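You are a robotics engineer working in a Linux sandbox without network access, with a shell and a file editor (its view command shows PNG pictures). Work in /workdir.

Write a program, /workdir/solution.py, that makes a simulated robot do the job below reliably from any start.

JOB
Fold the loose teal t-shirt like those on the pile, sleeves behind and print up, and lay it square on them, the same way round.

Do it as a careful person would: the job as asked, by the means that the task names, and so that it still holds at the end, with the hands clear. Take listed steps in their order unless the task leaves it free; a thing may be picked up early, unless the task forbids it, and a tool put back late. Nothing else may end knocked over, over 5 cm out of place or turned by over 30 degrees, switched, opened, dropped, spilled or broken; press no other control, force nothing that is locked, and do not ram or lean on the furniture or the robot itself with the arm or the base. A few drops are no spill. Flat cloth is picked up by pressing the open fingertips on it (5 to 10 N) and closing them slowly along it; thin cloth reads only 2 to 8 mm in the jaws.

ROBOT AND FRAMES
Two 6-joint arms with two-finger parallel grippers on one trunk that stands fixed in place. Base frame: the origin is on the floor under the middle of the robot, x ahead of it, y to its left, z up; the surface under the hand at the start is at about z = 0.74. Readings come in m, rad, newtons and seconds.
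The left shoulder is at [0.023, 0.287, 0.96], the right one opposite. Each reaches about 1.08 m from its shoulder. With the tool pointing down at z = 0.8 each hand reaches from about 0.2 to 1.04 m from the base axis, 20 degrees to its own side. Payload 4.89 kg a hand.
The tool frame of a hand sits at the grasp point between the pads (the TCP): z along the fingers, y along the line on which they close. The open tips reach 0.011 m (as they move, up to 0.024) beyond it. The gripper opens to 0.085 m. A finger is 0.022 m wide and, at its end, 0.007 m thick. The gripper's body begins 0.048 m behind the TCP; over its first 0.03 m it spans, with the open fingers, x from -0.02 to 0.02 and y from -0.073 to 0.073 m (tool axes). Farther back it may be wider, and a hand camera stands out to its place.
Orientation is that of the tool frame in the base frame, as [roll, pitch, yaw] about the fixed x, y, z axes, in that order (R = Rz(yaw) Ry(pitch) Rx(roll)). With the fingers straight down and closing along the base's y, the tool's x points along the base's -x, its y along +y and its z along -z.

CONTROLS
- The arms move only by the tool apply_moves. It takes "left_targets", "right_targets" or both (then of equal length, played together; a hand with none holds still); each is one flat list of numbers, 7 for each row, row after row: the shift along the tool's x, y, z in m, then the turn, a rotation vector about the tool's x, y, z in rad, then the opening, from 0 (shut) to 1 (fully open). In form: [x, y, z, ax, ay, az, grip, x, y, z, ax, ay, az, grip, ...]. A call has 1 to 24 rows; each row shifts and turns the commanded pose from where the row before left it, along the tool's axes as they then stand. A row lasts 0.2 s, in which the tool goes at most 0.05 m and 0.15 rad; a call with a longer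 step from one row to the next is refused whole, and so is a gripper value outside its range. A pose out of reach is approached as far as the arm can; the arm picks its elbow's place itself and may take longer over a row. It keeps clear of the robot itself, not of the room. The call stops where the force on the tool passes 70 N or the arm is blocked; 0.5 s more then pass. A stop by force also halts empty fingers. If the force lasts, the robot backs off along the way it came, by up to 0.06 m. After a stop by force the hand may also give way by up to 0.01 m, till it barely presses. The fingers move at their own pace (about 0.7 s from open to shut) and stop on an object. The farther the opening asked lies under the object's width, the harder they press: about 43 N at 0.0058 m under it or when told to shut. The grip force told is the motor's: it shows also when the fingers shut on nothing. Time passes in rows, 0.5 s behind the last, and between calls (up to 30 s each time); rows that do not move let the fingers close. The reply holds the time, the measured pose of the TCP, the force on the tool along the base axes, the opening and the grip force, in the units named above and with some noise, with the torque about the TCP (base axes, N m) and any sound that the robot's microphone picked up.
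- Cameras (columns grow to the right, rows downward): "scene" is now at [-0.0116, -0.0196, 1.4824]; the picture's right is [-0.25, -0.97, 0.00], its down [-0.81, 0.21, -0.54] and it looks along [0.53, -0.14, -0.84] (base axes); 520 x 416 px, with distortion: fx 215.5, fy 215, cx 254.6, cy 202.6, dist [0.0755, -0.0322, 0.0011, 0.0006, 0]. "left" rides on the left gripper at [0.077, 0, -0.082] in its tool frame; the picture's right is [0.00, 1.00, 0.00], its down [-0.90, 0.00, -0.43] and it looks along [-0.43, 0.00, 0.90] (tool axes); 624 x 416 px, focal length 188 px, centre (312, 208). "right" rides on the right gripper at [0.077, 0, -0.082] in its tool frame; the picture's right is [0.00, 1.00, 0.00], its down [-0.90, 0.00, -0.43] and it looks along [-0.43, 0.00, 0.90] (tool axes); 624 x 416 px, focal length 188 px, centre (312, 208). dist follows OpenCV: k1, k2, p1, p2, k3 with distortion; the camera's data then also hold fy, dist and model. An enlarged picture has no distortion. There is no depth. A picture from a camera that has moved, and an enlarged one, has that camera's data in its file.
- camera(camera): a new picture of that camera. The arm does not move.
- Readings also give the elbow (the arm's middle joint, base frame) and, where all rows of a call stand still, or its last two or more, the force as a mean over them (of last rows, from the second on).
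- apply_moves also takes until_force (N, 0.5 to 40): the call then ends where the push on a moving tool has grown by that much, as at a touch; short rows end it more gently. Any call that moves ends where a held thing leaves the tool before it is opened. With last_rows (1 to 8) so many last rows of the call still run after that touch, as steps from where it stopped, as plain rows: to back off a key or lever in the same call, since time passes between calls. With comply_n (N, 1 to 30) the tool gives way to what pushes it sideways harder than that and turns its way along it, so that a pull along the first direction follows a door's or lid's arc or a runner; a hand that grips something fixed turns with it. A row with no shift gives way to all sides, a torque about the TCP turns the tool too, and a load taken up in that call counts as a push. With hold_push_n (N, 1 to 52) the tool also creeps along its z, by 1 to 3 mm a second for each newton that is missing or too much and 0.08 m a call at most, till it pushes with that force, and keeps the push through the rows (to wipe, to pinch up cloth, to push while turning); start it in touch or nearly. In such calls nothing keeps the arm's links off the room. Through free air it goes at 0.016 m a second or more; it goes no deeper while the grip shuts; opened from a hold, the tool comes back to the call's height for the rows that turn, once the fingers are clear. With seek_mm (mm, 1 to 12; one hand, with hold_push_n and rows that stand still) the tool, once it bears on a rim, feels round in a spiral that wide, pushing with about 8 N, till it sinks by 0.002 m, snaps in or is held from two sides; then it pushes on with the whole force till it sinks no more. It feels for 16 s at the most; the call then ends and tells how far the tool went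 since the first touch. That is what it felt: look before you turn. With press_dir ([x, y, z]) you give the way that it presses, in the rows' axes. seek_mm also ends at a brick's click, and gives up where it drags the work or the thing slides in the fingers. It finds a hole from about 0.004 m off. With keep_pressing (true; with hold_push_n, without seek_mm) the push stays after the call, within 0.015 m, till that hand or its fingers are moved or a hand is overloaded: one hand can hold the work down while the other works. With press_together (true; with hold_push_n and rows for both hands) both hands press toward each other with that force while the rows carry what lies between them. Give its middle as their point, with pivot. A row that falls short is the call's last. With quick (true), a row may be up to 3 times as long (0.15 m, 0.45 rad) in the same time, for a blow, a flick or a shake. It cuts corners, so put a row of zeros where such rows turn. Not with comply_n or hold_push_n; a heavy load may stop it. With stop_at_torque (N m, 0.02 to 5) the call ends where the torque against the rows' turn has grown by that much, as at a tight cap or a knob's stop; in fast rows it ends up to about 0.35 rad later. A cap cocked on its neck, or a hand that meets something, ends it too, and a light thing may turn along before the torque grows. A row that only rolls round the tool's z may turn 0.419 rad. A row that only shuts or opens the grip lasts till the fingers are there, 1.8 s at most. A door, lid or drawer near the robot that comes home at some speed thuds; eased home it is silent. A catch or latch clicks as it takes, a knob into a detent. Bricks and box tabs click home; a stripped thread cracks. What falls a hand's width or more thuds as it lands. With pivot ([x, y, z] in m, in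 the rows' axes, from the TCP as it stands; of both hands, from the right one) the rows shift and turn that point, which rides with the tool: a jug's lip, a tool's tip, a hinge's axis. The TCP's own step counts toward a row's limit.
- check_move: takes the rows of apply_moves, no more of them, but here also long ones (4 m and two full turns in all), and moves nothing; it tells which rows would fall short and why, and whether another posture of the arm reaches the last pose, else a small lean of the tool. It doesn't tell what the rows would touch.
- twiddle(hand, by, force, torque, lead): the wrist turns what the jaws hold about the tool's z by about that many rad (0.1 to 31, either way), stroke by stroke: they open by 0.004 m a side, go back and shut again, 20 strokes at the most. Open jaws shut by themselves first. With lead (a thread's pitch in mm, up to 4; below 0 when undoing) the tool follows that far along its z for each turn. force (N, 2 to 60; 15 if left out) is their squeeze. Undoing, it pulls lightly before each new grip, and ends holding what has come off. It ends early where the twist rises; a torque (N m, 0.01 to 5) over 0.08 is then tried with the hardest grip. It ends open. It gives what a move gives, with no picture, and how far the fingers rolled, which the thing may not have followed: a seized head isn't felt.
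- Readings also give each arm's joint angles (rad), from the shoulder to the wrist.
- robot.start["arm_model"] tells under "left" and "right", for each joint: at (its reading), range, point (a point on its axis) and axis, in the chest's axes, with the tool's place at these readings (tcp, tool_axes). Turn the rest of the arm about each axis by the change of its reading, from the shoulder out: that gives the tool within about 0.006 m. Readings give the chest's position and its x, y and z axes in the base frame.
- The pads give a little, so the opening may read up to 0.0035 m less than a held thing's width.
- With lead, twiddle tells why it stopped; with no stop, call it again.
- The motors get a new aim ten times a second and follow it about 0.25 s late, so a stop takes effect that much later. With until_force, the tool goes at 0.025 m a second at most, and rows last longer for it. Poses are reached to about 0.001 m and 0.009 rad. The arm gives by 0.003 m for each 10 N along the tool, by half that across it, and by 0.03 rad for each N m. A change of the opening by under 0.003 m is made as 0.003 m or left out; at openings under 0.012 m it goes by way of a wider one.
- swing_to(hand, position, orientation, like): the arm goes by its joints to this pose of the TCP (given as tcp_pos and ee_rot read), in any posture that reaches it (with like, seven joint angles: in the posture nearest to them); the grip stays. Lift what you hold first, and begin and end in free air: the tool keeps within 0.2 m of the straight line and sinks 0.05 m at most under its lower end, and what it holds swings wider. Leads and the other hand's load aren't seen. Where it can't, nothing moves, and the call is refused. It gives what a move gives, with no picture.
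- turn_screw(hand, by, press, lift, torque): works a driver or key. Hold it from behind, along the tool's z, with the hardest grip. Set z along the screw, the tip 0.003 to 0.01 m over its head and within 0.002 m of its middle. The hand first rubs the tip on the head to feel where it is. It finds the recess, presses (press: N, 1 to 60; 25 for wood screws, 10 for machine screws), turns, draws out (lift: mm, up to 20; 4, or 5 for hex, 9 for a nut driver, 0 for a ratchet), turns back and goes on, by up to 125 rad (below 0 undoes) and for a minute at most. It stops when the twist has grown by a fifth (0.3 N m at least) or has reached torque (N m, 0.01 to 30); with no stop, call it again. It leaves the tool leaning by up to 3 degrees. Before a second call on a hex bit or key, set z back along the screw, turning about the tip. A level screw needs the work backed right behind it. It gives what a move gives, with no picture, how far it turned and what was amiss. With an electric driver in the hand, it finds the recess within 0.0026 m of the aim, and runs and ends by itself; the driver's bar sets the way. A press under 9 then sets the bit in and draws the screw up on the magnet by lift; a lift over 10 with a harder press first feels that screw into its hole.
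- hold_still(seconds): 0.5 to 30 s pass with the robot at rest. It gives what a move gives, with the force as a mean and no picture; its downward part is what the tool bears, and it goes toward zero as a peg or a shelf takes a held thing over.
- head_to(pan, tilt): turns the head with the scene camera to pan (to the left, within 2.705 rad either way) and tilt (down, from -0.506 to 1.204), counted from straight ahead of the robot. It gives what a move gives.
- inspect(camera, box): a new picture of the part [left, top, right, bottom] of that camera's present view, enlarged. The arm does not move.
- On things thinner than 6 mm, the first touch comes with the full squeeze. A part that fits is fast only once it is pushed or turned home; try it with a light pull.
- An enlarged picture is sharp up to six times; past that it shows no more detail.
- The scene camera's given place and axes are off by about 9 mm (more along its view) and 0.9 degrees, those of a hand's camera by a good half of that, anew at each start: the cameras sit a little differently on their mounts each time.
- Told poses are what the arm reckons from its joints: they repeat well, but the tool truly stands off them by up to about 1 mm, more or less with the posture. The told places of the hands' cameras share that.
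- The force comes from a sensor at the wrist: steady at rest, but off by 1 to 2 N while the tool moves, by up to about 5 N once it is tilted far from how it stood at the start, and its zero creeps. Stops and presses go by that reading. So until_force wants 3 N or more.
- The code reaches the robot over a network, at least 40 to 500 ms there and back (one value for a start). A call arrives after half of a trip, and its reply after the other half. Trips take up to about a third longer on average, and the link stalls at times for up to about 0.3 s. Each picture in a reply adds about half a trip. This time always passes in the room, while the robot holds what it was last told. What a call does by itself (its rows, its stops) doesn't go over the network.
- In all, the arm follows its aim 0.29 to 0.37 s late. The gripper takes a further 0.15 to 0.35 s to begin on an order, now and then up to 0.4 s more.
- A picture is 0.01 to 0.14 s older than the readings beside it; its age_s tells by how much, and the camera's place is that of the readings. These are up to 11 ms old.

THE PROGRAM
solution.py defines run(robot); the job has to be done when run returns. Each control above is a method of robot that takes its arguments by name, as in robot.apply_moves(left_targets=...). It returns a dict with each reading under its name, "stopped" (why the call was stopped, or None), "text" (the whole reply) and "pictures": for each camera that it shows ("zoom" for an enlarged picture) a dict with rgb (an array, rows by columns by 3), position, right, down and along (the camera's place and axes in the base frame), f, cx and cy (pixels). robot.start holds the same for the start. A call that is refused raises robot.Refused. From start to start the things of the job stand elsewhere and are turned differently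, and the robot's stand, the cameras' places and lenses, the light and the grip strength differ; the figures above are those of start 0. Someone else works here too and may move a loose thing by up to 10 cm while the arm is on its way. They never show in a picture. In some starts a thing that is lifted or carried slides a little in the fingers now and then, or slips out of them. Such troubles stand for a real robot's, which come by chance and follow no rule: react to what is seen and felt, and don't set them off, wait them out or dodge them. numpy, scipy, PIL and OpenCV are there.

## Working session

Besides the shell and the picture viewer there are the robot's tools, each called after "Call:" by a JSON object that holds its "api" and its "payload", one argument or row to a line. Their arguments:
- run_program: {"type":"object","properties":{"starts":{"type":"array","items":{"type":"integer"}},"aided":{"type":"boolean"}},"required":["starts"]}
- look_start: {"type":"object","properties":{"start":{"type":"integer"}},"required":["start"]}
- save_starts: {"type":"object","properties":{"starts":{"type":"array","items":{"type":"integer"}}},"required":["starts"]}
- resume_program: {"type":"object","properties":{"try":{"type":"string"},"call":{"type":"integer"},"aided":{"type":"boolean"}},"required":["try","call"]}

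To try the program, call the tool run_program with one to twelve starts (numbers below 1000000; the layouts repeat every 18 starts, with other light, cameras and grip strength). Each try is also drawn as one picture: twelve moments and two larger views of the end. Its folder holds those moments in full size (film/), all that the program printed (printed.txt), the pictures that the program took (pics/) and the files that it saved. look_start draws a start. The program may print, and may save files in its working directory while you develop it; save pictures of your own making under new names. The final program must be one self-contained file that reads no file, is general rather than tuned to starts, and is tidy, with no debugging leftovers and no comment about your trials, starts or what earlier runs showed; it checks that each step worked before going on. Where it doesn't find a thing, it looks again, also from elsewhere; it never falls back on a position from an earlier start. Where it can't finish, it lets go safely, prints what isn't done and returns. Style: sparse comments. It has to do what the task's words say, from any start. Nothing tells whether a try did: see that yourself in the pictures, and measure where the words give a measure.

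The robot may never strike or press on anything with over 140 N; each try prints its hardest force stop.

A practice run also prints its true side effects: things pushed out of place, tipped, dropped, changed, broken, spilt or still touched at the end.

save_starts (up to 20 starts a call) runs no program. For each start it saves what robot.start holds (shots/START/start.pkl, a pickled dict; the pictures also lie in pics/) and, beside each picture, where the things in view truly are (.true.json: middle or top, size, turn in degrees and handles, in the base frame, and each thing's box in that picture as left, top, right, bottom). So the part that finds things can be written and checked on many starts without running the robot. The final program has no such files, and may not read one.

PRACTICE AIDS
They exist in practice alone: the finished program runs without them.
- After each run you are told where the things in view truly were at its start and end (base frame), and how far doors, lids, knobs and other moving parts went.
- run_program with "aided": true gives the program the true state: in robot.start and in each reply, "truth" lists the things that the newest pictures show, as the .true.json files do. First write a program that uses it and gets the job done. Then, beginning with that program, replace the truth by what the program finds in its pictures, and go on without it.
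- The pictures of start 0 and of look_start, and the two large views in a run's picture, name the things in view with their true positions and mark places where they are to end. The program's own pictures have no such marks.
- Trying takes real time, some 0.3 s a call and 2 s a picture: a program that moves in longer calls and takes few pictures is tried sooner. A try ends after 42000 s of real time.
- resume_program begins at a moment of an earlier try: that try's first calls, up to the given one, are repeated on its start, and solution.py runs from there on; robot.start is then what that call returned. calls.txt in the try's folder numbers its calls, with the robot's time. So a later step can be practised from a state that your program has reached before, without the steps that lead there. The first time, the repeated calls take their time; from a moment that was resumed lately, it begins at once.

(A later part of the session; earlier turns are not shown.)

View /workdir/v/scenes0.png

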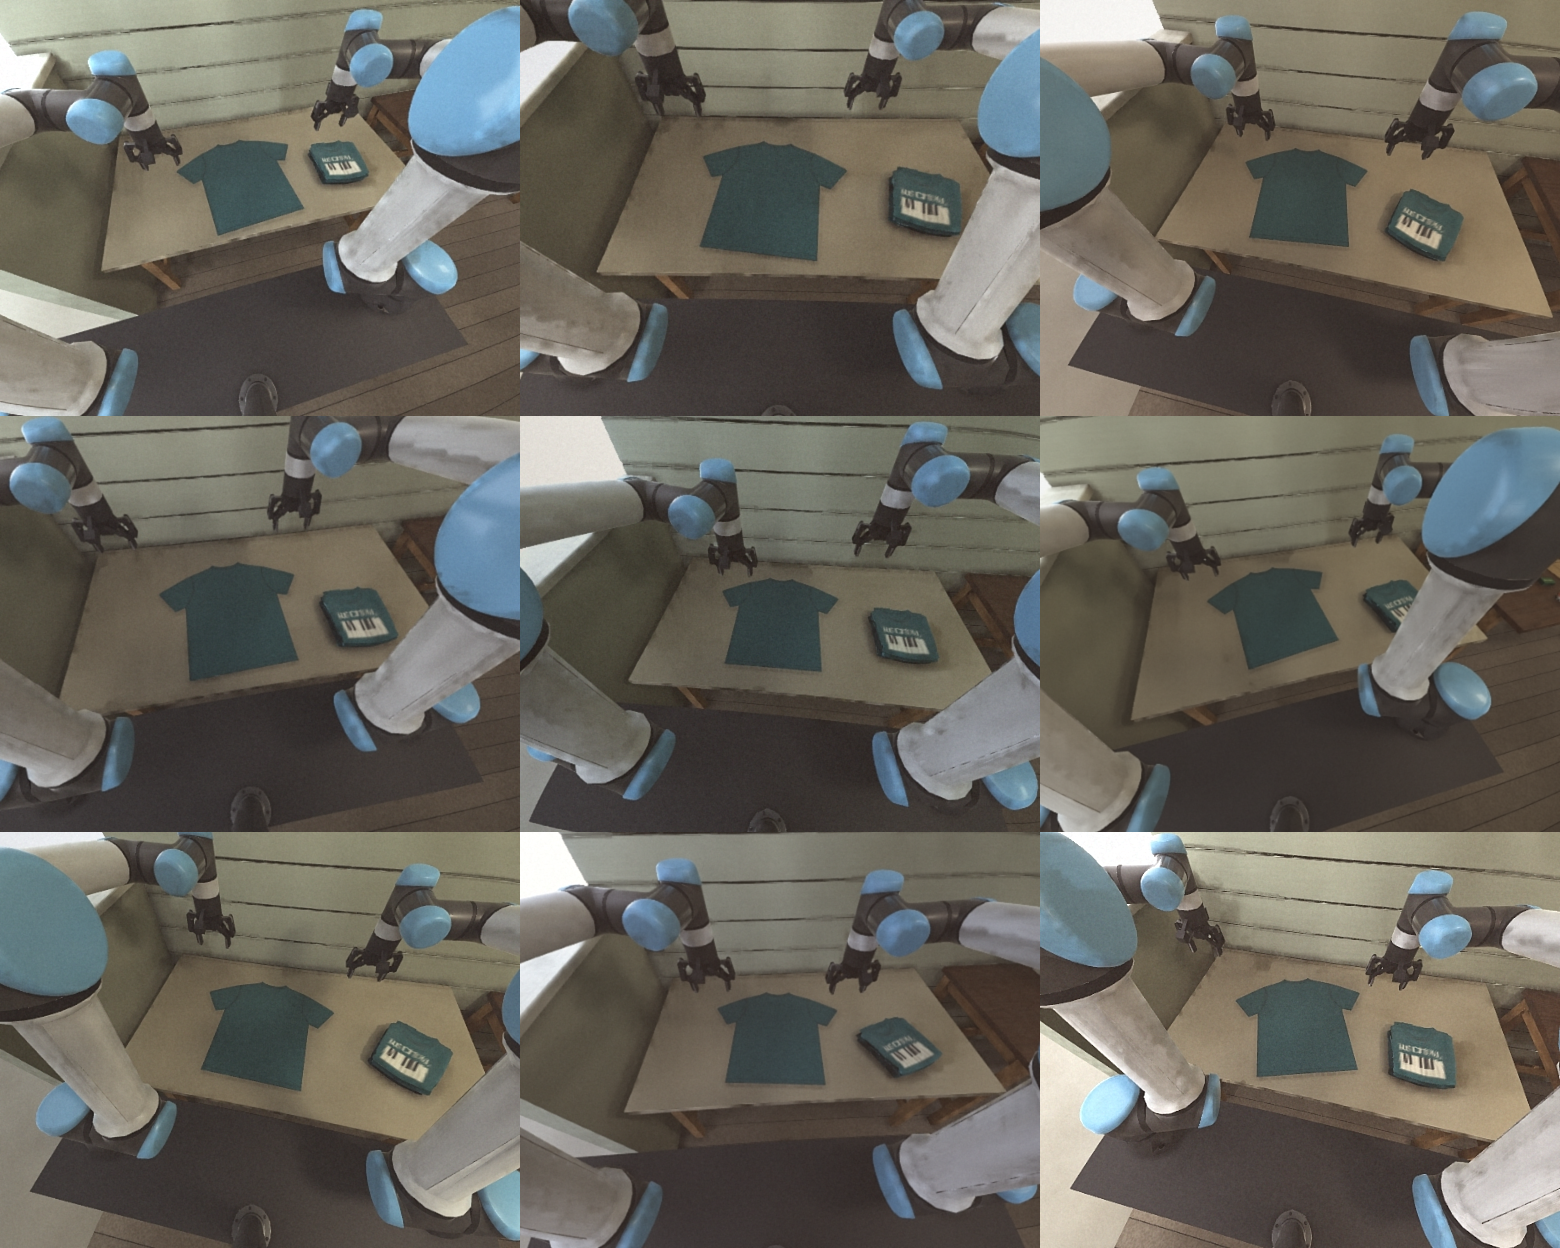

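View /workdir/v/scenes1.png

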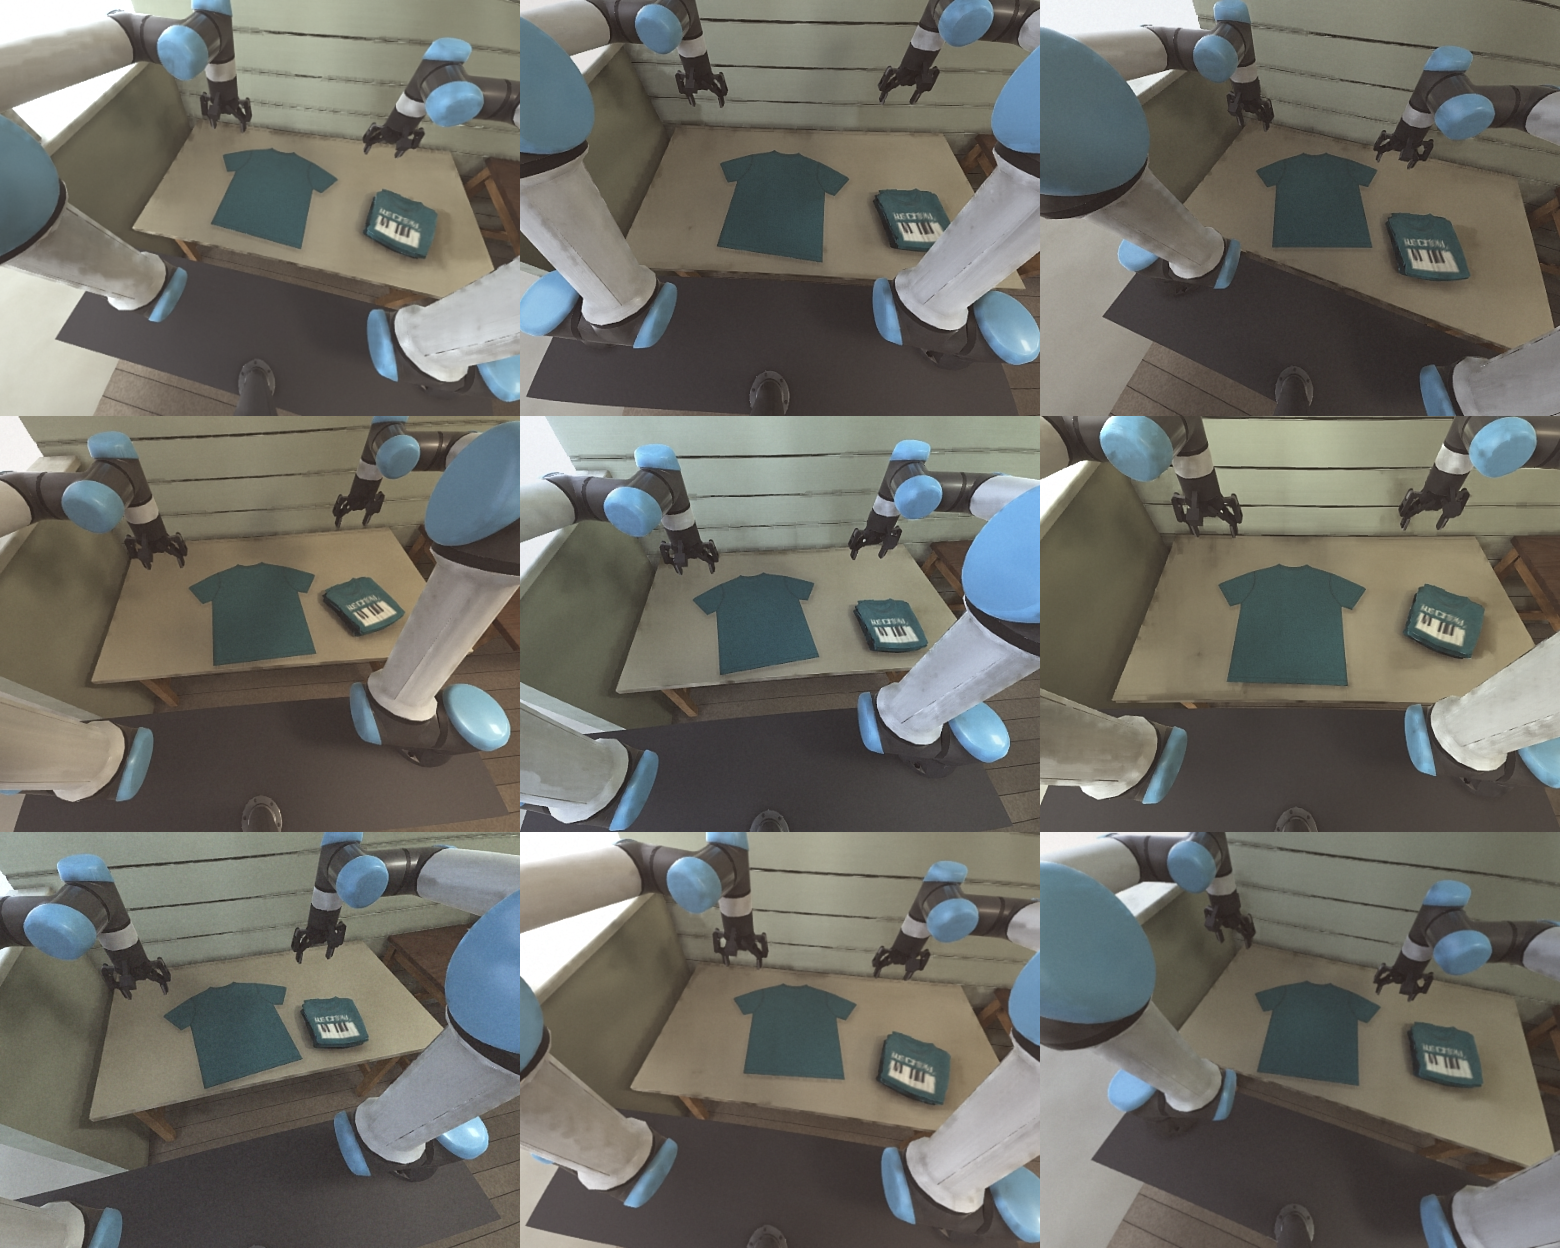

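```bash
cd /workdir; cat > tools.py <<'E'
import numpy as np, cv2, json, pickle, glob, os
def project(pic, P):
    d = np.asarray(P, float) - np.asarray(pic['position'])
    z = d @ np.asarray(pic['along'])
    z = np.where(z > 1e-3, z, np.nan)
    x = d @ np.asarray(pic['right']) / z
    y = d @ np.asarray(pic['down']) / z
    if pic.get('dist') is not None:
        k1,k2,p1,p2,k3 = pic['dist']
        r2 = x*x+y*y
        g = 1+k1*r2+k2*r2**2+k3*r2**3
        x, y = x*g+2*p1*x*y+p2*(r2+2*x*x), y*g+p1*(r2+2*y*y)+2*p2*x*y
        x = np.where(r2<3.0, x, np.nan)
    return np.stack([pic['cx']+pic['f']*x, pic['cy']+pic.get('fy',pic['f'])*y], -1)
def ortho(pic, centre, ang, half, z, res=0.001):
    n0, n1 = int(2*half[0]/res), int(2*half[1]/res)
    u = half[0]-(np.arange(n0)+.5)*res; v = half[1]-(np.arange(n1)+.5)*res
    U,V = np.meshgrid(u,v,indexing='ij')
    c,s = np.cos(ang), np.sin(ang)
    P = np.stack([centre[0]+c*U-s*V, centre[1]+s*U+c*V, np.full_like(U,z)],-1)
    m = np.nan_to_num(project(pic,P), nan=-10).astype(np.float32)
    return cv2.remap(pic['rgb'], m[...,0]-.5, m[...,1]-.5, cv2.INTER_CUBIC)
def load(path):
    p = json.load(open(path.replace('.png','.json')))
    p['rgb'] = cv2.imread(path)[...,::-1].copy()
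    return p
def save(path, rgb): cv2.imwrite(path, np.ascontiguousarray(rgb[...,::-1]))
def grid(im, half, res=0.001, step=0.05):
    im = im.copy()
    for k in range(-20,21):
        r = int(round((half[0]-k*step)/res)); c = int(round((half[1]-k*step)/res))
        col = (255,255,0) if k==0 else (255,255,255)
        if 0<=r<im.shape[0]: im[r,::4]=col
        if 0<=c<im.shape[1]: im[::4,c]=col
    return im
def montage(ims, cols, w=None):
    h = max(i.shape[0] for i in ims); ww = max(i.shape[1] for i in ims)
    rows = -(-len(ims)//cols)
    out = np.zeros((rows*h, cols*ww,3),np.uint8)
    for k,i in enumerate(ims):
        out[k//cols*h:k//cols*h+i.shape[0], k%cols*ww:k%cols*ww+i.shape[1]] = i
    if w and out.shape[1]>w: out = cv2.resize(out,None,fx=w/out.shape[1],fy=w/out.shape[1],interpolation=cv2.INTER_AREA)
    return out
E
python3 - <<'E'
from tools import *
ims=[]
for s,c in [(1,'scene'),(3,'right'),(4,'left'),(1,'right')]:
    d=pickle.load(open(f'shots/{s}/start.pkl','rb'))
    t=json.load(open(f'shots/{s}/pics/000_scene.true.json'))['things'][0]
    oc=np.array(t['own_corners']); hem=(oc[0]+oc[1])/2; nk=np.array(t['neck'])
    a=np.arctan2(*(nk-hem)[[1,0]]); print(np.linalg.norm(nk-hem), np.linalg.norm(oc[0]-oc[1]), np.linalg.norm(oc[2]-oc[3]))
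    cen=hem[:2]+0.25*np.array([np.cos(a),np.sin(a)])
    ims.append(grid(ortho(d['pictures'][c],cen,a,(0.3,0.35),0.743),(0.3,0.35)))
save('v/a.png',montage(ims,2))
E
```

```text
0.4830282082860172 0.36420461282087024 0.5495088716299311
0.4833544248271655 0.36526976332568234 0.5484022246490253
0.48350051706280517 0.36500273971574515 0.549000910746057
0.4830282082860172 0.36420461282087024 0.5495088716299311
```

View /workdir/v/a.png

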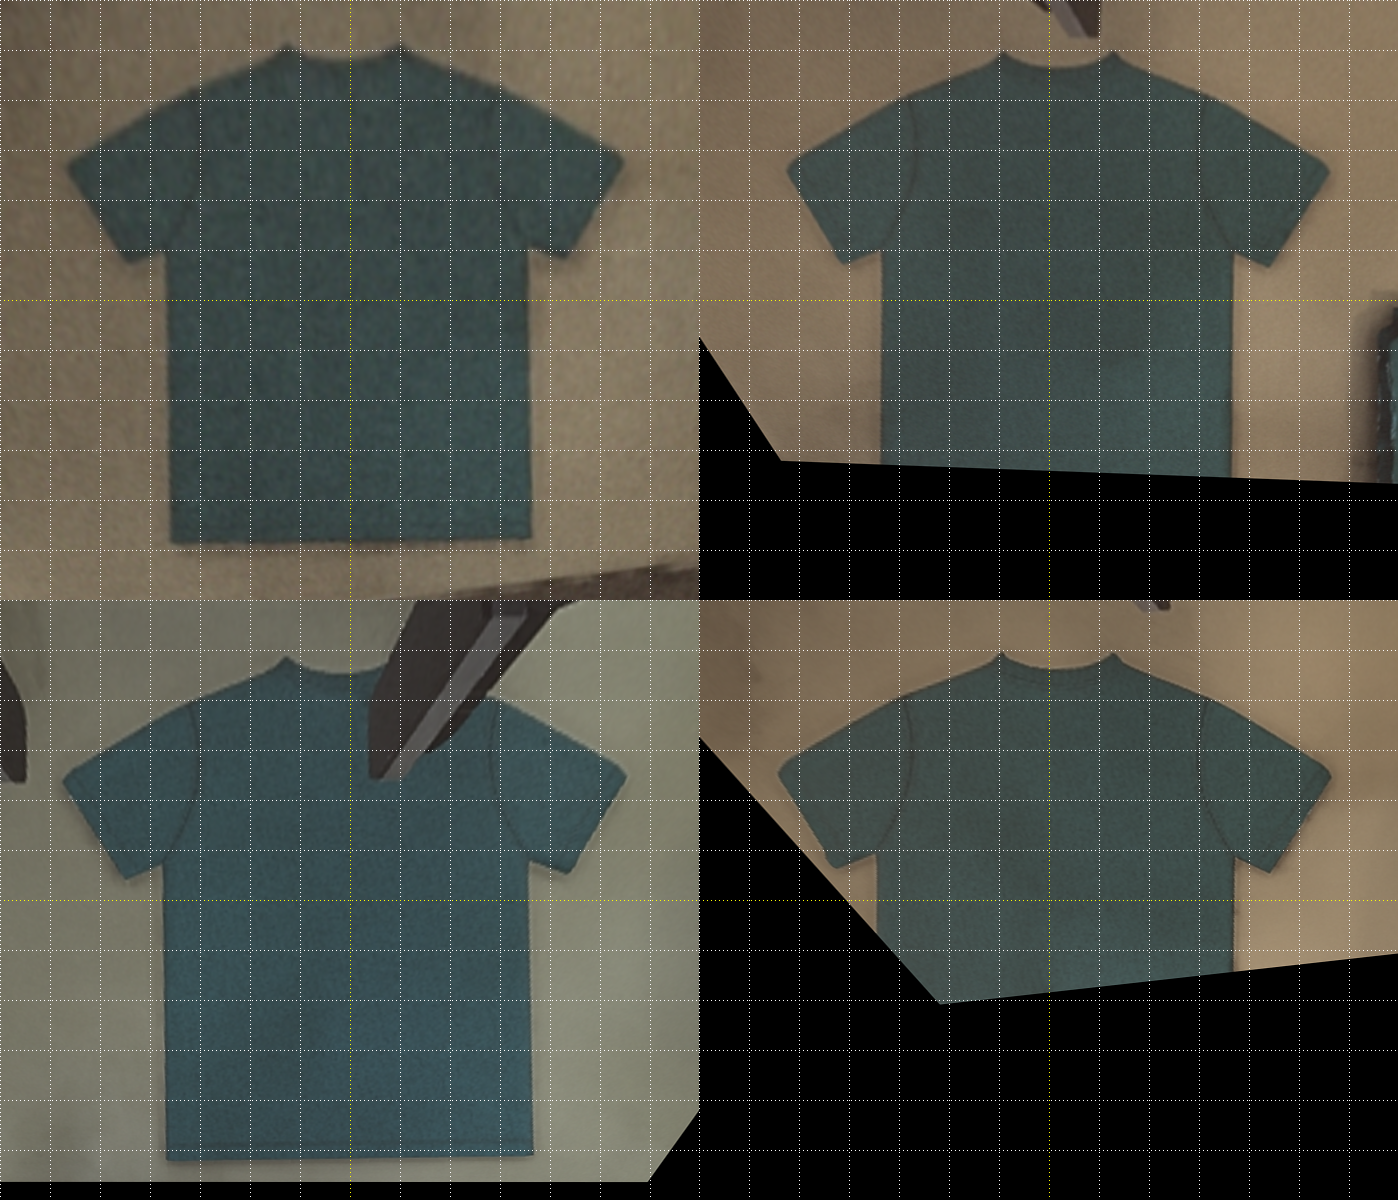

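```bash
cd /workdir; mkdir -p exp; cat > exp/lib0.py <<'E'
import time
import numpy as np
import cv2
from scipy.spatial.transform import Rotation as Rot

HANDS = ("left", "right")
DOWN = Rot.from_matrix([[-1, 0, 0], [0, 1, 0], [0, 0, -1]])


def down(yaw=0.0, lean=(0, 0, 0)):
    return Rot.from_rotvec(lean) * Rot.from_rotvec([0, 0, yaw]) * DOWN


def look(eye, target, up=(0, 0, 1)):
    """tool pose that puts the hand camera at eye, looking at target, fingers low in the picture"""
    a = np.array(target, float) - eye; a /= np.linalg.norm(a)
    r = np.cross(a, up); r /= np.linalg.norm(r)
    d = np.cross(a, r)
    C = np.array([[0, 1, 0], [-0.9024, 0, -0.431], [-0.431, 0, 0.9024]]).T
    R = Rot.from_matrix(np.stack([r, d, a], 1) @ C.T)
    return np.array(eye) - R.apply([0.077, 0, -0.082]), R


class Rig:
    def __init__(s, robot):
        s.robot = robot
        s.last = robot.start
        s.grip = {h: min(1.0, robot.start[h + "_gripper_width"] / 0.085) for h in HANDS}
        s.t0 = time.time()

    def pos(s, h):
        return np.array(s.last[h + "_tcp_pos"])

    def rot(s, h):
        return Rot.from_euler("xyz", s.last[h + "_ee_rot"])

    def width(s, h):
        return s.last[h + "_gripper_width"]

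    def force(s, h):
        return np.array(s.last[h + "_ft_force"])

    def show(s, tag):
        l = s.last
        print(f"[{tag}] t={l['time_s']} real={time.time()-s.t0:.0f} stop={l['stopped']} pics={list(l.get('pictures',{}))}")
        for h in HANDS:
            print("   ", h, l[h + "_tcp_pos"], l[h + "_ee_rot"], "F", l[h + "_ft_force"], "w", l[h + "_gripper_width"], l[h + "_gripper_force"])

    def rows(s, paths, step=0.048, turn=0.145):
        """paths: hand -> list of (pos, rot, grip); None keeps"""
        cur = {h: (s.pos(h), s.rot(h), s.grip[h]) for h in paths}
        out = {h: [] for h in paths}
        for k in range(len(next(iter(paths.values())))):
            nxt, n = {}, 1
            for h in paths:
                w = paths[h][k]
                nxt[h] = tuple(c if x is None else x for c, x in zip(cur[h], w))
                n = max(n, int(np.ceil(np.linalg.norm(nxt[h][0] - cur[h][0]) / step)),
                        int(np.ceil((cur[h][1].inv() * nxt[h][1]).magnitude() / turn)))
            for h in paths:
                p, R, g = cur[h]
                dp = (np.array(nxt[h][0]) - p) / n
                dr = (R.inv() * nxt[h][1]).as_rotvec() / n
                for i in range(n):
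                    out[h].append([*R.inv().apply(dp), *dr, g + (nxt[h][2] - g) * (i + 1) / n])
                    R = R * Rot.from_rotvec(dr)
                cur[h] = (np.array(nxt[h][0]), nxt[h][1], nxt[h][2])
        return out

    def play(s, rows, **kw):
        n = len(next(iter(rows.values())))
        for i in range(0, n, 24):
            a = {h + "_targets": [float(np.clip(x, 0, 1)) if j == 6 else float(x) for r in rows[h][i:i + 24] for j, x in enumerate(r)] for h in rows}
            s.last = s.robot.apply_moves(**a, **kw)
            for h in rows:
                s.grip[h] = float(np.clip(rows[h][i:i + 24][-1][6], 0, 1))
            if s.last["stopped"]:
                break
        return s.last

    def move(s, step=0.048, turn=0.145, kw={}, **paths):
        paths = {h: (p if isinstance(p, list) else [p]) for h, p in paths.items()}
        return s.play(s.rows(paths, step, turn), **kw)

    def cam(s, c):
        r = s.robot.camera(camera=c)
        s.truth = r.get("truth")
        return r["pictures"][c]


def shirt_frame(truth):
    things = truth["things"] if isinstance(truth, dict) else truth
    t = [x for x in things if "own_corners" in x][0]
    oc = np.array(t["own_corners"]); hem = (oc[0] + oc[1])[:2] / 2
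    d = np.array(t["neck"][:2]) - hem
    a = np.arctan2(d[1], d[0])
    c, sn = np.cos(a), np.sin(a)
    return (lambda u, v, z: np.array([hem[0] + c * u - sn * v, hem[1] + sn * u + c * v, z])), a
E
cat > exp/e1.py <<'E'

def run(robot):
    g = Rig(robot)
    print(robot.start["truth"])
    S, a = shirt_frame(robot.start["truth"])
    p = S(0.02, 0.165, 0.80)
    ep, eR = look(S(0.02, -0.06, 0.86), S(0.02, 0.165, 0.76), up=(0,0,1))
    print(ep, eR.as_euler("xyz"))
    g.move(left=(p, down(a), 0.5), right=(S(0.02, -0.06, 0.85), down(a+np.pi/2), 1.0)); g.show("above")
    print(g.last["text"])
    g.move(left=(S(0.02, 0.165, 0.74), None, None), step=0.01, kw=dict(until_force=4)); g.show("touch")
    print(g.last["text"])
    g.cam("left"); g.cam("right"); g.show("cam")
    rows = [[0]*6+[0.5]]*3 + [[0]*6+[x] for x in np.linspace(0.5, 0, 11)[1:]] + [[0]*7]*3
    g.play({"left": rows}, hold_push_n=7); g.show("pinch")
    print(g.last["text"])
    g.cam("left"); g.cam("right"); g.show("cam")
    g.move(left=(S(0.02, 0.15, 0.81), None, None), step=0.02); g.show("lift")
    g.cam("left"); r = g.cam("right"); print(g.truth)
    robot.inspect(camera="right", box=[212, 140, 412, 273])
    g.move(left=(S(0.02, 0.165, 0.77), None, None), step=0.02); g.show("down")
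    g.move(left=(None, None, 0.5), step=0.02); g.show("open")
    g.move(left=(S(0.02, 0.165, 0.85), None, None)); g.show("up")
    g.cam("left"); g.cam("right"); g.show("cam")
E
cat exp/lib0.py exp/e1.py > solution.py
```

```text
(no output)
```

Call:
{"api": "run_program", "payload": {
  "starts": [4],
  "aided": true
}}

```text
start 4: the program ran to its end; ended at 27 s after 16 calls; force stops 0; side effects: none; picture: runs/003_start4/film.png
truly, at the start (base frame, m): teal recital t-shirt middle [0.599, 0.026, 0.742], its own corners (two of the hem, then the upper outer ends) [[0.34, -0.157, 0.742], [0.339, 0.208, 0.743], [0.725, 0.301, 0.743], [0.726, -0.248, 0.743]], the middle of its top edge [0.823, 0.026, 0.742], 100% lying open; folded recital t-shirt middle [0.519, -0.468, 0.792], turned -93.0 degrees; folded recital t-shirt middle [0.521, -0.476, 0.771], turned -92.0 degrees; folded recital t-shirt middle [0.527, -0.472, 0.75], turned -94.0 degrees
truly, at the end (base frame, m): teal recital t-shirt middle [0.591, 0.034, 0.742], its own corners (two of the hem, then the upper outer ends) [[0.327, -0.138, 0.742], [0.343, 0.202, 0.742], [0.72, 0.303, 0.741], [0.711, -0.244, 0.742]], the middle of its top edge [0.815, 0.028, 0.742], 100% lying open
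, 0.1902, 0.7666]
left_ee_rot: [3.142, -0.002, -3.14]
left_ft_force: [0.0, 1.0, 3.8]
left_mean force: [-0.61, -0.76, 7.16]
left_ft_torque: [-0.16, -0.1, -0.01]
left_gripper_width: 0.004
left_gripper_force: 9.6
left_joint angles: [0.291, 0.25, 0.0, 2.503, 2.752, 1.571, 0.293]
left_elbow: [0.1591, 0.383, 1.3721]
right_tcp_pos: [0.3596, -0.0344, 0.8498]
right_ee_rot: [-3.14, 0.0, -1.567]
right_ft_force: [-0.4, 0.1, 0.3]
right_mean force: [-0.2, 0.07, 0.44]
right_ft_torque: [-0.01, -0.08, -0.01]
right_gripper_width: 0.0851
right_gripper_force: 0.0
right_joint angles: [0.632, 0.23, 0.0, 2.143, 2.375, 1.571, -0.942]
right_elbow: [0.134, -0.3569, 1.3739]
left joints allow a turn about the tool's z of: [3.316, -2.618]
chest position: [-0.0001, 0.0001, 0.96]
chest axes: [[1.0, 0.0, 0.0], [0.0, 1.0, 0.0], [0.0, 0.0, 1.0]]
head pan, tilt: [0.066, 0.92]
[cam] t=17.5 real=333 stop=None pics=[]
    left [0.3594, 0.1902, 0.7666] [3.142, -0.002, -3.14] F [0.0, 1.0, 3.8] w 0.004 9.6
    right [0.3596, -0.0344, 0.8498] [-3.14, 0.0, -1.567] F [-0.4, 0.1, 0.3] w 0.0851 0.0
[lift] t=20.1 real=370 stop=None pics=[]
    left [0.3588, 0.1757, 0.8088] [3.14, -0.002, -3.14] F [0.2, 0.1, -0.5] w 0.004 9.4
    right [0.3595, -0.0343, 0.8498] [3.141, 0.0, -1.567] F [0.3, 0.0, 0.6] w 0.0851 0.0
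[{'name': 'teal recital t-shirt', 'centre': [0.591, 0.033, 0.744], 'corners': [[0.327, -0.138, 0.742], [0.711, -0.244, 0.742], [0.719, 0.303, 0.742], [0.34, 0.177, 0.783]], 'top_z': 0.799, 'own_corners': [[0.327, -0.138, 0.742], [0.342, 0.178, 0.782], [0.719, 0.303, 0.742], [0.711, -0.244, 0.742]], 'lies_open': 1.0, 'neck': [0.815, 0.028, 0.742]}]
[down] t=23.1 real=437 stop=None pics=[]
    left [0.3589, 0.1902, 0.7696] [3.142, -0.004, -3.14] F [-0.2, 0.2, -0.4] w 0.004 8.8
    right [0.3596, -0.0344, 0.8498] [-3.14, 0.0, -1.567] F [-0.3, -0.1, 0.7] w 0.0851 0.1
[open] t=25.0 real=469 stop=None pics=[]
    left [0.359, 0.1901, 0.7695] [3.14, -0.002, -3.14] F [-0.2, 0.5, -0.3] w 0.0428 0.1
    right [0.3596, -0.0343, 0.8498] [-3.14, 0.0, -1.567] F [-0.3, -0.1, 0.8] w 0.0851 0.1
[up] t=26.4 real=474 stop=None pics=[]
    left [0.36, 0.1911, 0.8499] [3.142, 0.0, -3.14] F [-0.9, 0.3, 0.1] w 0.0428 0.1
    right [0.3597, -0.0343, 0.8498] [3.141, 0.0, -1.567] F [0.1, -0.3, 0.8] w 0.0851 0.0
[cam] t=26.4 real=477 stop=None pics=[]
    left [0.36, 0.1911, 0.8499] [3.142, 0.0, -3.14] F [-0.9, 0.3, 0.1] w 0.0428 0.1
    right [0.3597, -0.0343, 0.8498] [3.141, 0.0, -1.567] F [0.1, -0.3, 0.8] w 0.0851 0.0
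```

```bash
cd /workdir; ls -R runs/003_start4; cat runs/003_start4/calls.txt; grep -v "^left_\|^right_\|^chest\|^head" runs/003_start4/printed.txt
```

```text
runs/003_start4:
calls.txt
film
film.png
pics
printed.txt
solution.py

runs/003_start4/film:
00_0s.png
01_0s.png
02_6s.png
03_6s.png
04_6s.png
05_18s.png
06_18s.png
07_23s.png
08_23s.png
09_23s.png
10_27s.png
11_27s.png

runs/003_start4/pics:
000_left.json
000_left.png
000_right.json
000_right.png
000_scene.json
000_scene.png
004_left.json
004_left.png
005_right.json
005_right.png
008_left.json
008_left.png
009_right.json
009_right.png
011_left.json
011_left.png
012_right.json
012_right.png
013_zoom.json
013_zoom.png
018_left.json
018_left.png
019_right.json
019_right.png
1 3.2 s apply_moves
2 5.9 s apply_moves
3 6.2 s camera
4 6.7 s camera
5 17.5 s apply_moves
6 17.8 s camera
7 18.4 s camera
8 20.1 s apply_moves
9 20.5 s camera
10 20.9 s camera
11 21.4 s inspect
12 23.1 s apply_moves
13 25.0 s apply_moves
14 26.4 s apply_moves
15 26.7 s camera
16 27.2 s camera
[{'name': 'teal recital t-shirt', 'centre': [0.599, 0.026, 0.742], 'corners': [[0.339, 0.208, 0.743], [0.34, -0.157, 0.742], [0.726, -0.248, 0.743], [0.725, 0.301, 0.743]], 'top_z': 0.747, 'own_corners': [[0.34, -0.157, 0.742], [0.339, 0.208, 0.743], [0.725, 0.301, 0.743], [0.726, -0.248, 0.743]], 'lies_open': 1.0, 'neck': [0.823, 0.026, 0.742]}, {'name': 'folded recital t-shirt', 'centre': [0.519, -0.468, 0.792], 'size': [0.215, 0.244, 0.021], 'yaw': -93.0, 'tilt': 0, 'foot_top_z': [0.781, 0.802]}, {'name': 'folded recital t-shirt', 'centre': [0.521, -0.476, 0.771], 'size': [0.215, 0.244, 0.021], 'yaw': -92.0, 'tilt': 0, 'foot_top_z': [0.759, 0.783]}, {'name': 'folded recital t-shirt', 'centre': [0.527, -0.472, 0.75], 'size': [0.215, 0.244, 0.021], 'yaw':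 -94.0, 'tilt': 0, 'foot_top_z': [0.738, 0.762]}]
[0.35947509 0.04959611 0.78527169] [ 8.10462808e-15 -1.54344068e+00 -1.56976220e+00]
[above] t=3.2 real=9 stop=None pics=[]
    left [0.359, 0.1911, 0.8001] [-3.141, 0.005, -3.138] F [-0.4, -0.5, 0.3] w 0.042 0.0
    right [0.3593, -0.034, 0.8498] [-3.14, -0.002, -1.566] F [-0.3, 0.2, 0.3] w 0.0851 0.1
time_s: 3.2
left joints allow a turn about the tool's z of: [3.316, -2.618]
right joints allow a turn about the tool's z of: [3.84, -2.094]
[touch] t=5.9 real=38 stop=stopped in row 6 (left hand): the force on the tool changed by as much as was asked; the commanded pose now lies on the row's line, as far along as the tool got pics=[]
    left [0.3592, 0.1903, 0.7648] [-3.14, 0.003, -3.138] F [-0.4, 0.3, 2.1] w 0.0424 0.2
    right [0.3595, -0.0343, 0.8498] [-3.14, 0.0, -1.567] F [-0.2, 0.2, 0.7] w 0.0851 0.0
time_s: 5.9
left joints allow a turn about the tool's z of: [3.316, -2.618]
stopped in row 6 (left hand): the force on the tool changed by as much as was asked; the commanded pose now lies on the row's line, as far along as the tool got
[cam] t=5.9 real=57 stop=stopped in row 6 (left hand): the force on the tool changed by as much as was asked; the commanded pose now lies on the row's line, as far along as the tool got pics=[]
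    left [0.3592, 0.1903, 0.7648] [-3.14, 0.003, -3.138] F [-0.4, 0.3, 2.1] w 0.0424 0.2
    right [0.3595, -0.0343, 0.8498] [-3.14, 0.0, -1.567] F [-0.2, 0.2, 0.7] w 0.0851 0.0
[pinch] t=17.5 real=311 stop=None pics=[]
    left [0.3594, 0.1902, 0.7666] [3.142, -0.002, -3.14] F [0.0, 1.0, 3.8] w 0.004 9.6
    right [0.3596, -0.0344, 0.8498] [-3.14, 0.0, -1.567] F [-0.4, 0.1, 0.3] w 0.0851 0.0
time_s: 17.5
left joints allow a turn about the tool's z of: [3.316, -2.618]
[cam] t=17.5 real=333 stop=None pics=[]
    left [0.3594, 0.1902, 0.7666] [3.142, -0.002, -3.14] F [0.0, 1.0, 3.8] w 0.004 9.6
    right [0.3596, -0.0344, 0.8498] [-3.14, 0.0, -1.567] F [-0.4, 0.1, 0.3] w 0.0851 0.0
[lift] t=20.1 real=370 stop=None pics=[]
    left [0.3588, 0.1757, 0.8088] [3.14, -0.002, -3.14] F [0.2, 0.1, -0.5] w 0.004 9.4
    right [0.3595, -0.0343, 0.8498] [3.141, 0.0, -1.567] F [0.3, 0.0, 0.6] w 0.0851 0.0
[{'name': 'teal recital t-shirt', 'centre': [0.591, 0.033, 0.744], 'corners': [[0.327, -0.138, 0.742], [0.711, -0.244, 0.742], [0.719, 0.303, 0.742], [0.34, 0.177, 0.783]], 'top_z': 0.799, 'own_corners': [[0.327, -0.138, 0.742], [0.342, 0.178, 0.782], [0.719, 0.303, 0.742], [0.711, -0.244, 0.742]], 'lies_open': 1.0, 'neck': [0.815, 0.028, 0.742]}]
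[down] t=23.1 real=437 stop=None pics=[]
    left [0.3589, 0.1902, 0.7696] [3.142, -0.004, -3.14] F [-0.2, 0.2, -0.4] w 0.004 8.8
    right [0.3596, -0.0344, 0.8498] [-3.14, 0.0, -1.567] F [-0.3, -0.1, 0.7] w 0.0851 0.1
[open] t=25.0 real=469 stop=None pics=[]
    left [0.359, 0.1901, 0.7695] [3.14, -0.002, -3.14] F [-0.2, 0.5, -0.3] w 0.0428 0.1
    right [0.3596, -0.0343, 0.8498] [-3.14, 0.0, -1.567] F [-0.3, -0.1, 0.8] w 0.0851 0.1
[up] t=26.4 real=474 stop=None pics=[]
    left [0.36, 0.1911, 0.8499] [3.142, 0.0, -3.14] F [-0.9, 0.3, 0.1] w 0.0428 0.1
    right [0.3597, -0.0343, 0.8498] [3.141, 0.0, -1.567] F [0.1, -0.3, 0.8] w 0.0851 0.0
[cam] t=26.4 real=477 stop=None pics=[]
    left [0.36, 0.1911, 0.8499] [3.142, 0.0, -3.14] F [-0.9, 0.3, 0.1] w 0.0428 0.1
    right [0.3597, -0.0343, 0.8498] [3.141, 0.0, -1.567] F [0.1, -0.3, 0.8] w 0.0851 0.0
```

View /workdir/runs/003_start4/film.png

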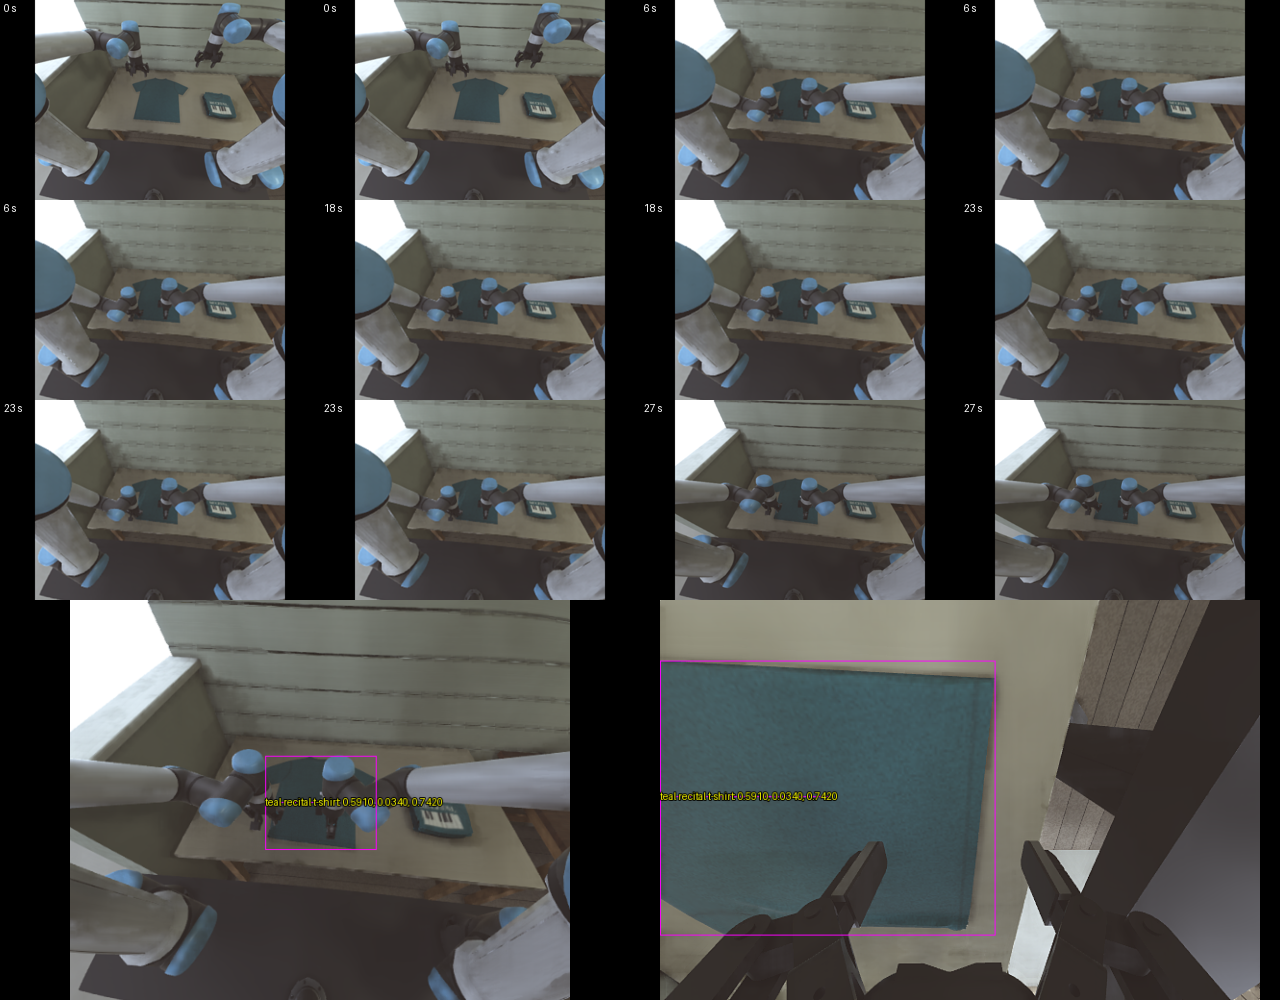

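```bash
cd /workdir; python3 - <<'E'
from tools import *
d='runs/003_start4/pics/'
ims=[load(d+n+'.png')['rgb'] for n in ['004_left','008_left','011_left','018_left','012_right','013_zoom']]
print([i.shape for i in ims])
ims[-1]=cv2.resize(ims[-1],(624,416))
save('v/a.png',montage(ims,2))
E
grep -n "mean force\|_ft_force" runs/003_start4/printed.txt
```

```text
[(416, 624, 3), (416, 624, 3), (416, 624, 3), (416, 624, 3), (416, 624, 3), (416, 624, 3)]
9:left_ft_force: [-0.4, -0.5, 0.3]
17:right_ft_force: [-0.3, 0.2, 0.3]
34:left_ft_force: [-0.4, 0.3, 2.1]
42:right_ft_force: [-0.2, 0.2, 0.7]
62:left_ft_force: [0.0, 1.0, 3.8]
63:left_mean force: [-0.61, -0.76, 7.16]
71:right_ft_force: [-0.4, 0.1, 0.3]
72:right_mean force: [-0.2, 0.07, 0.44]
```

View /workdir/v/a.png

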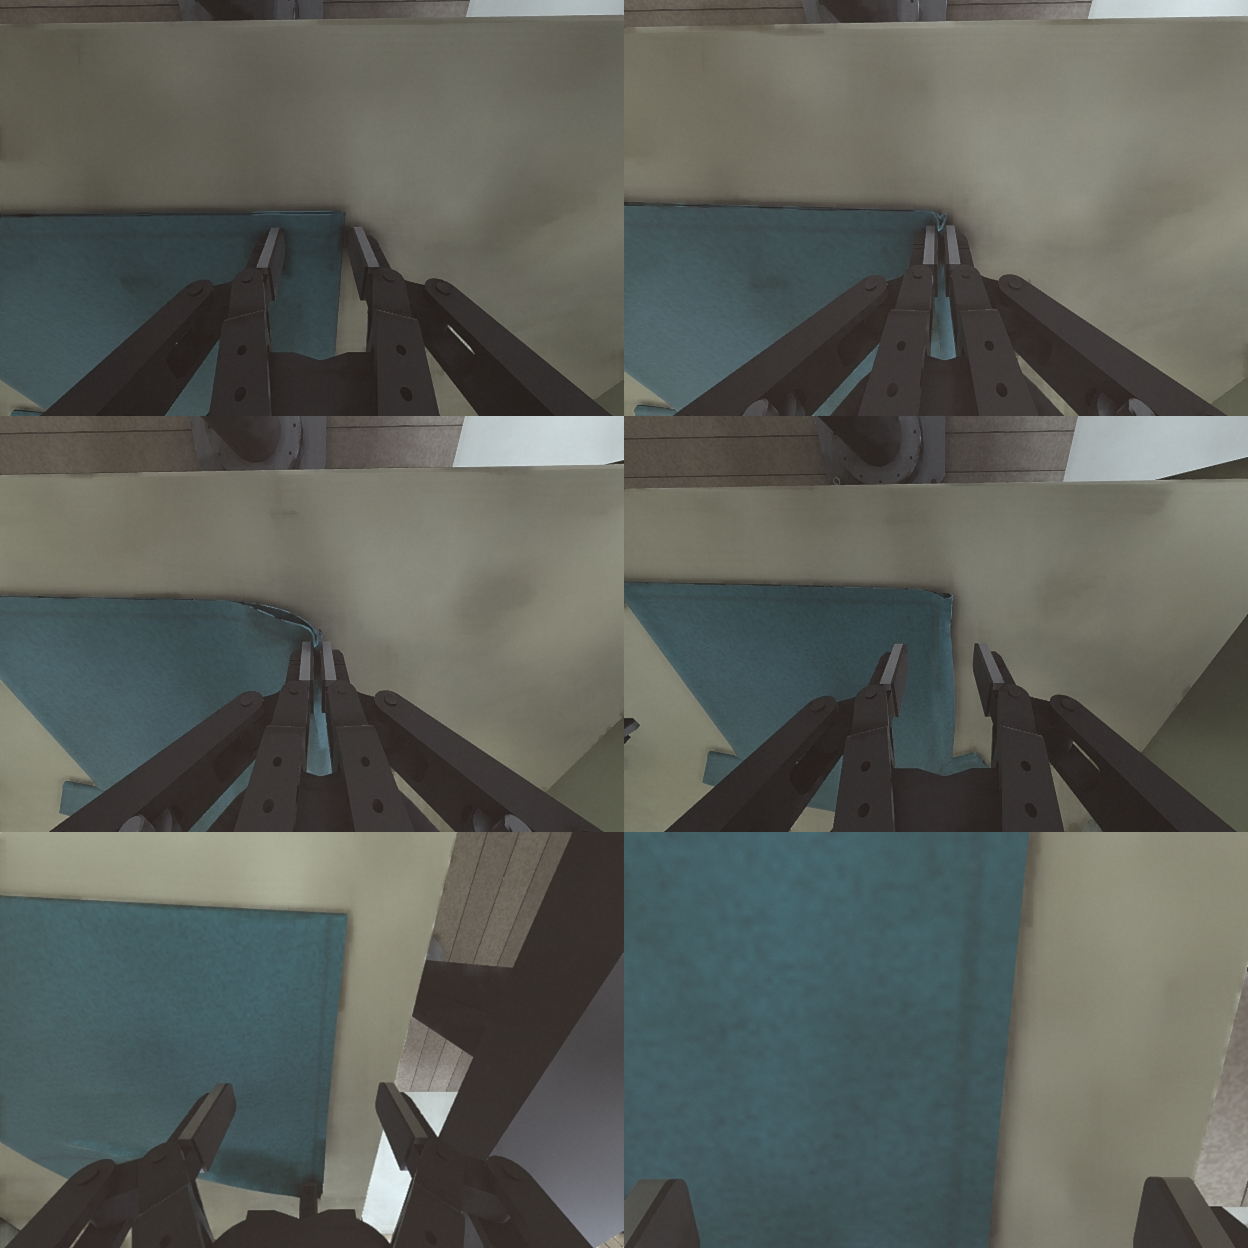

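```bash
cd /workdir; python3 - <<'E'
from tools import *
d='runs/003_start4/pics/'
ims=[]
for n,b in [('004_left',(240,170)),('008_left',(240,170)),('011_left',(220,150)),('018_left',(230,150))]:
    im=load(d+n+'.png')['rgb'][b[1]:b[1]+110,b[0]:b[0]+150]
    ims.append(np.clip(cv2.resize(im,None,fx=5,fy=5,interpolation=cv2.INTER_CUBIC)*1.7,0,255).astype(np.uint8))
save('v/a.png',montage(ims,2))
E
```

```text
(no output)
```

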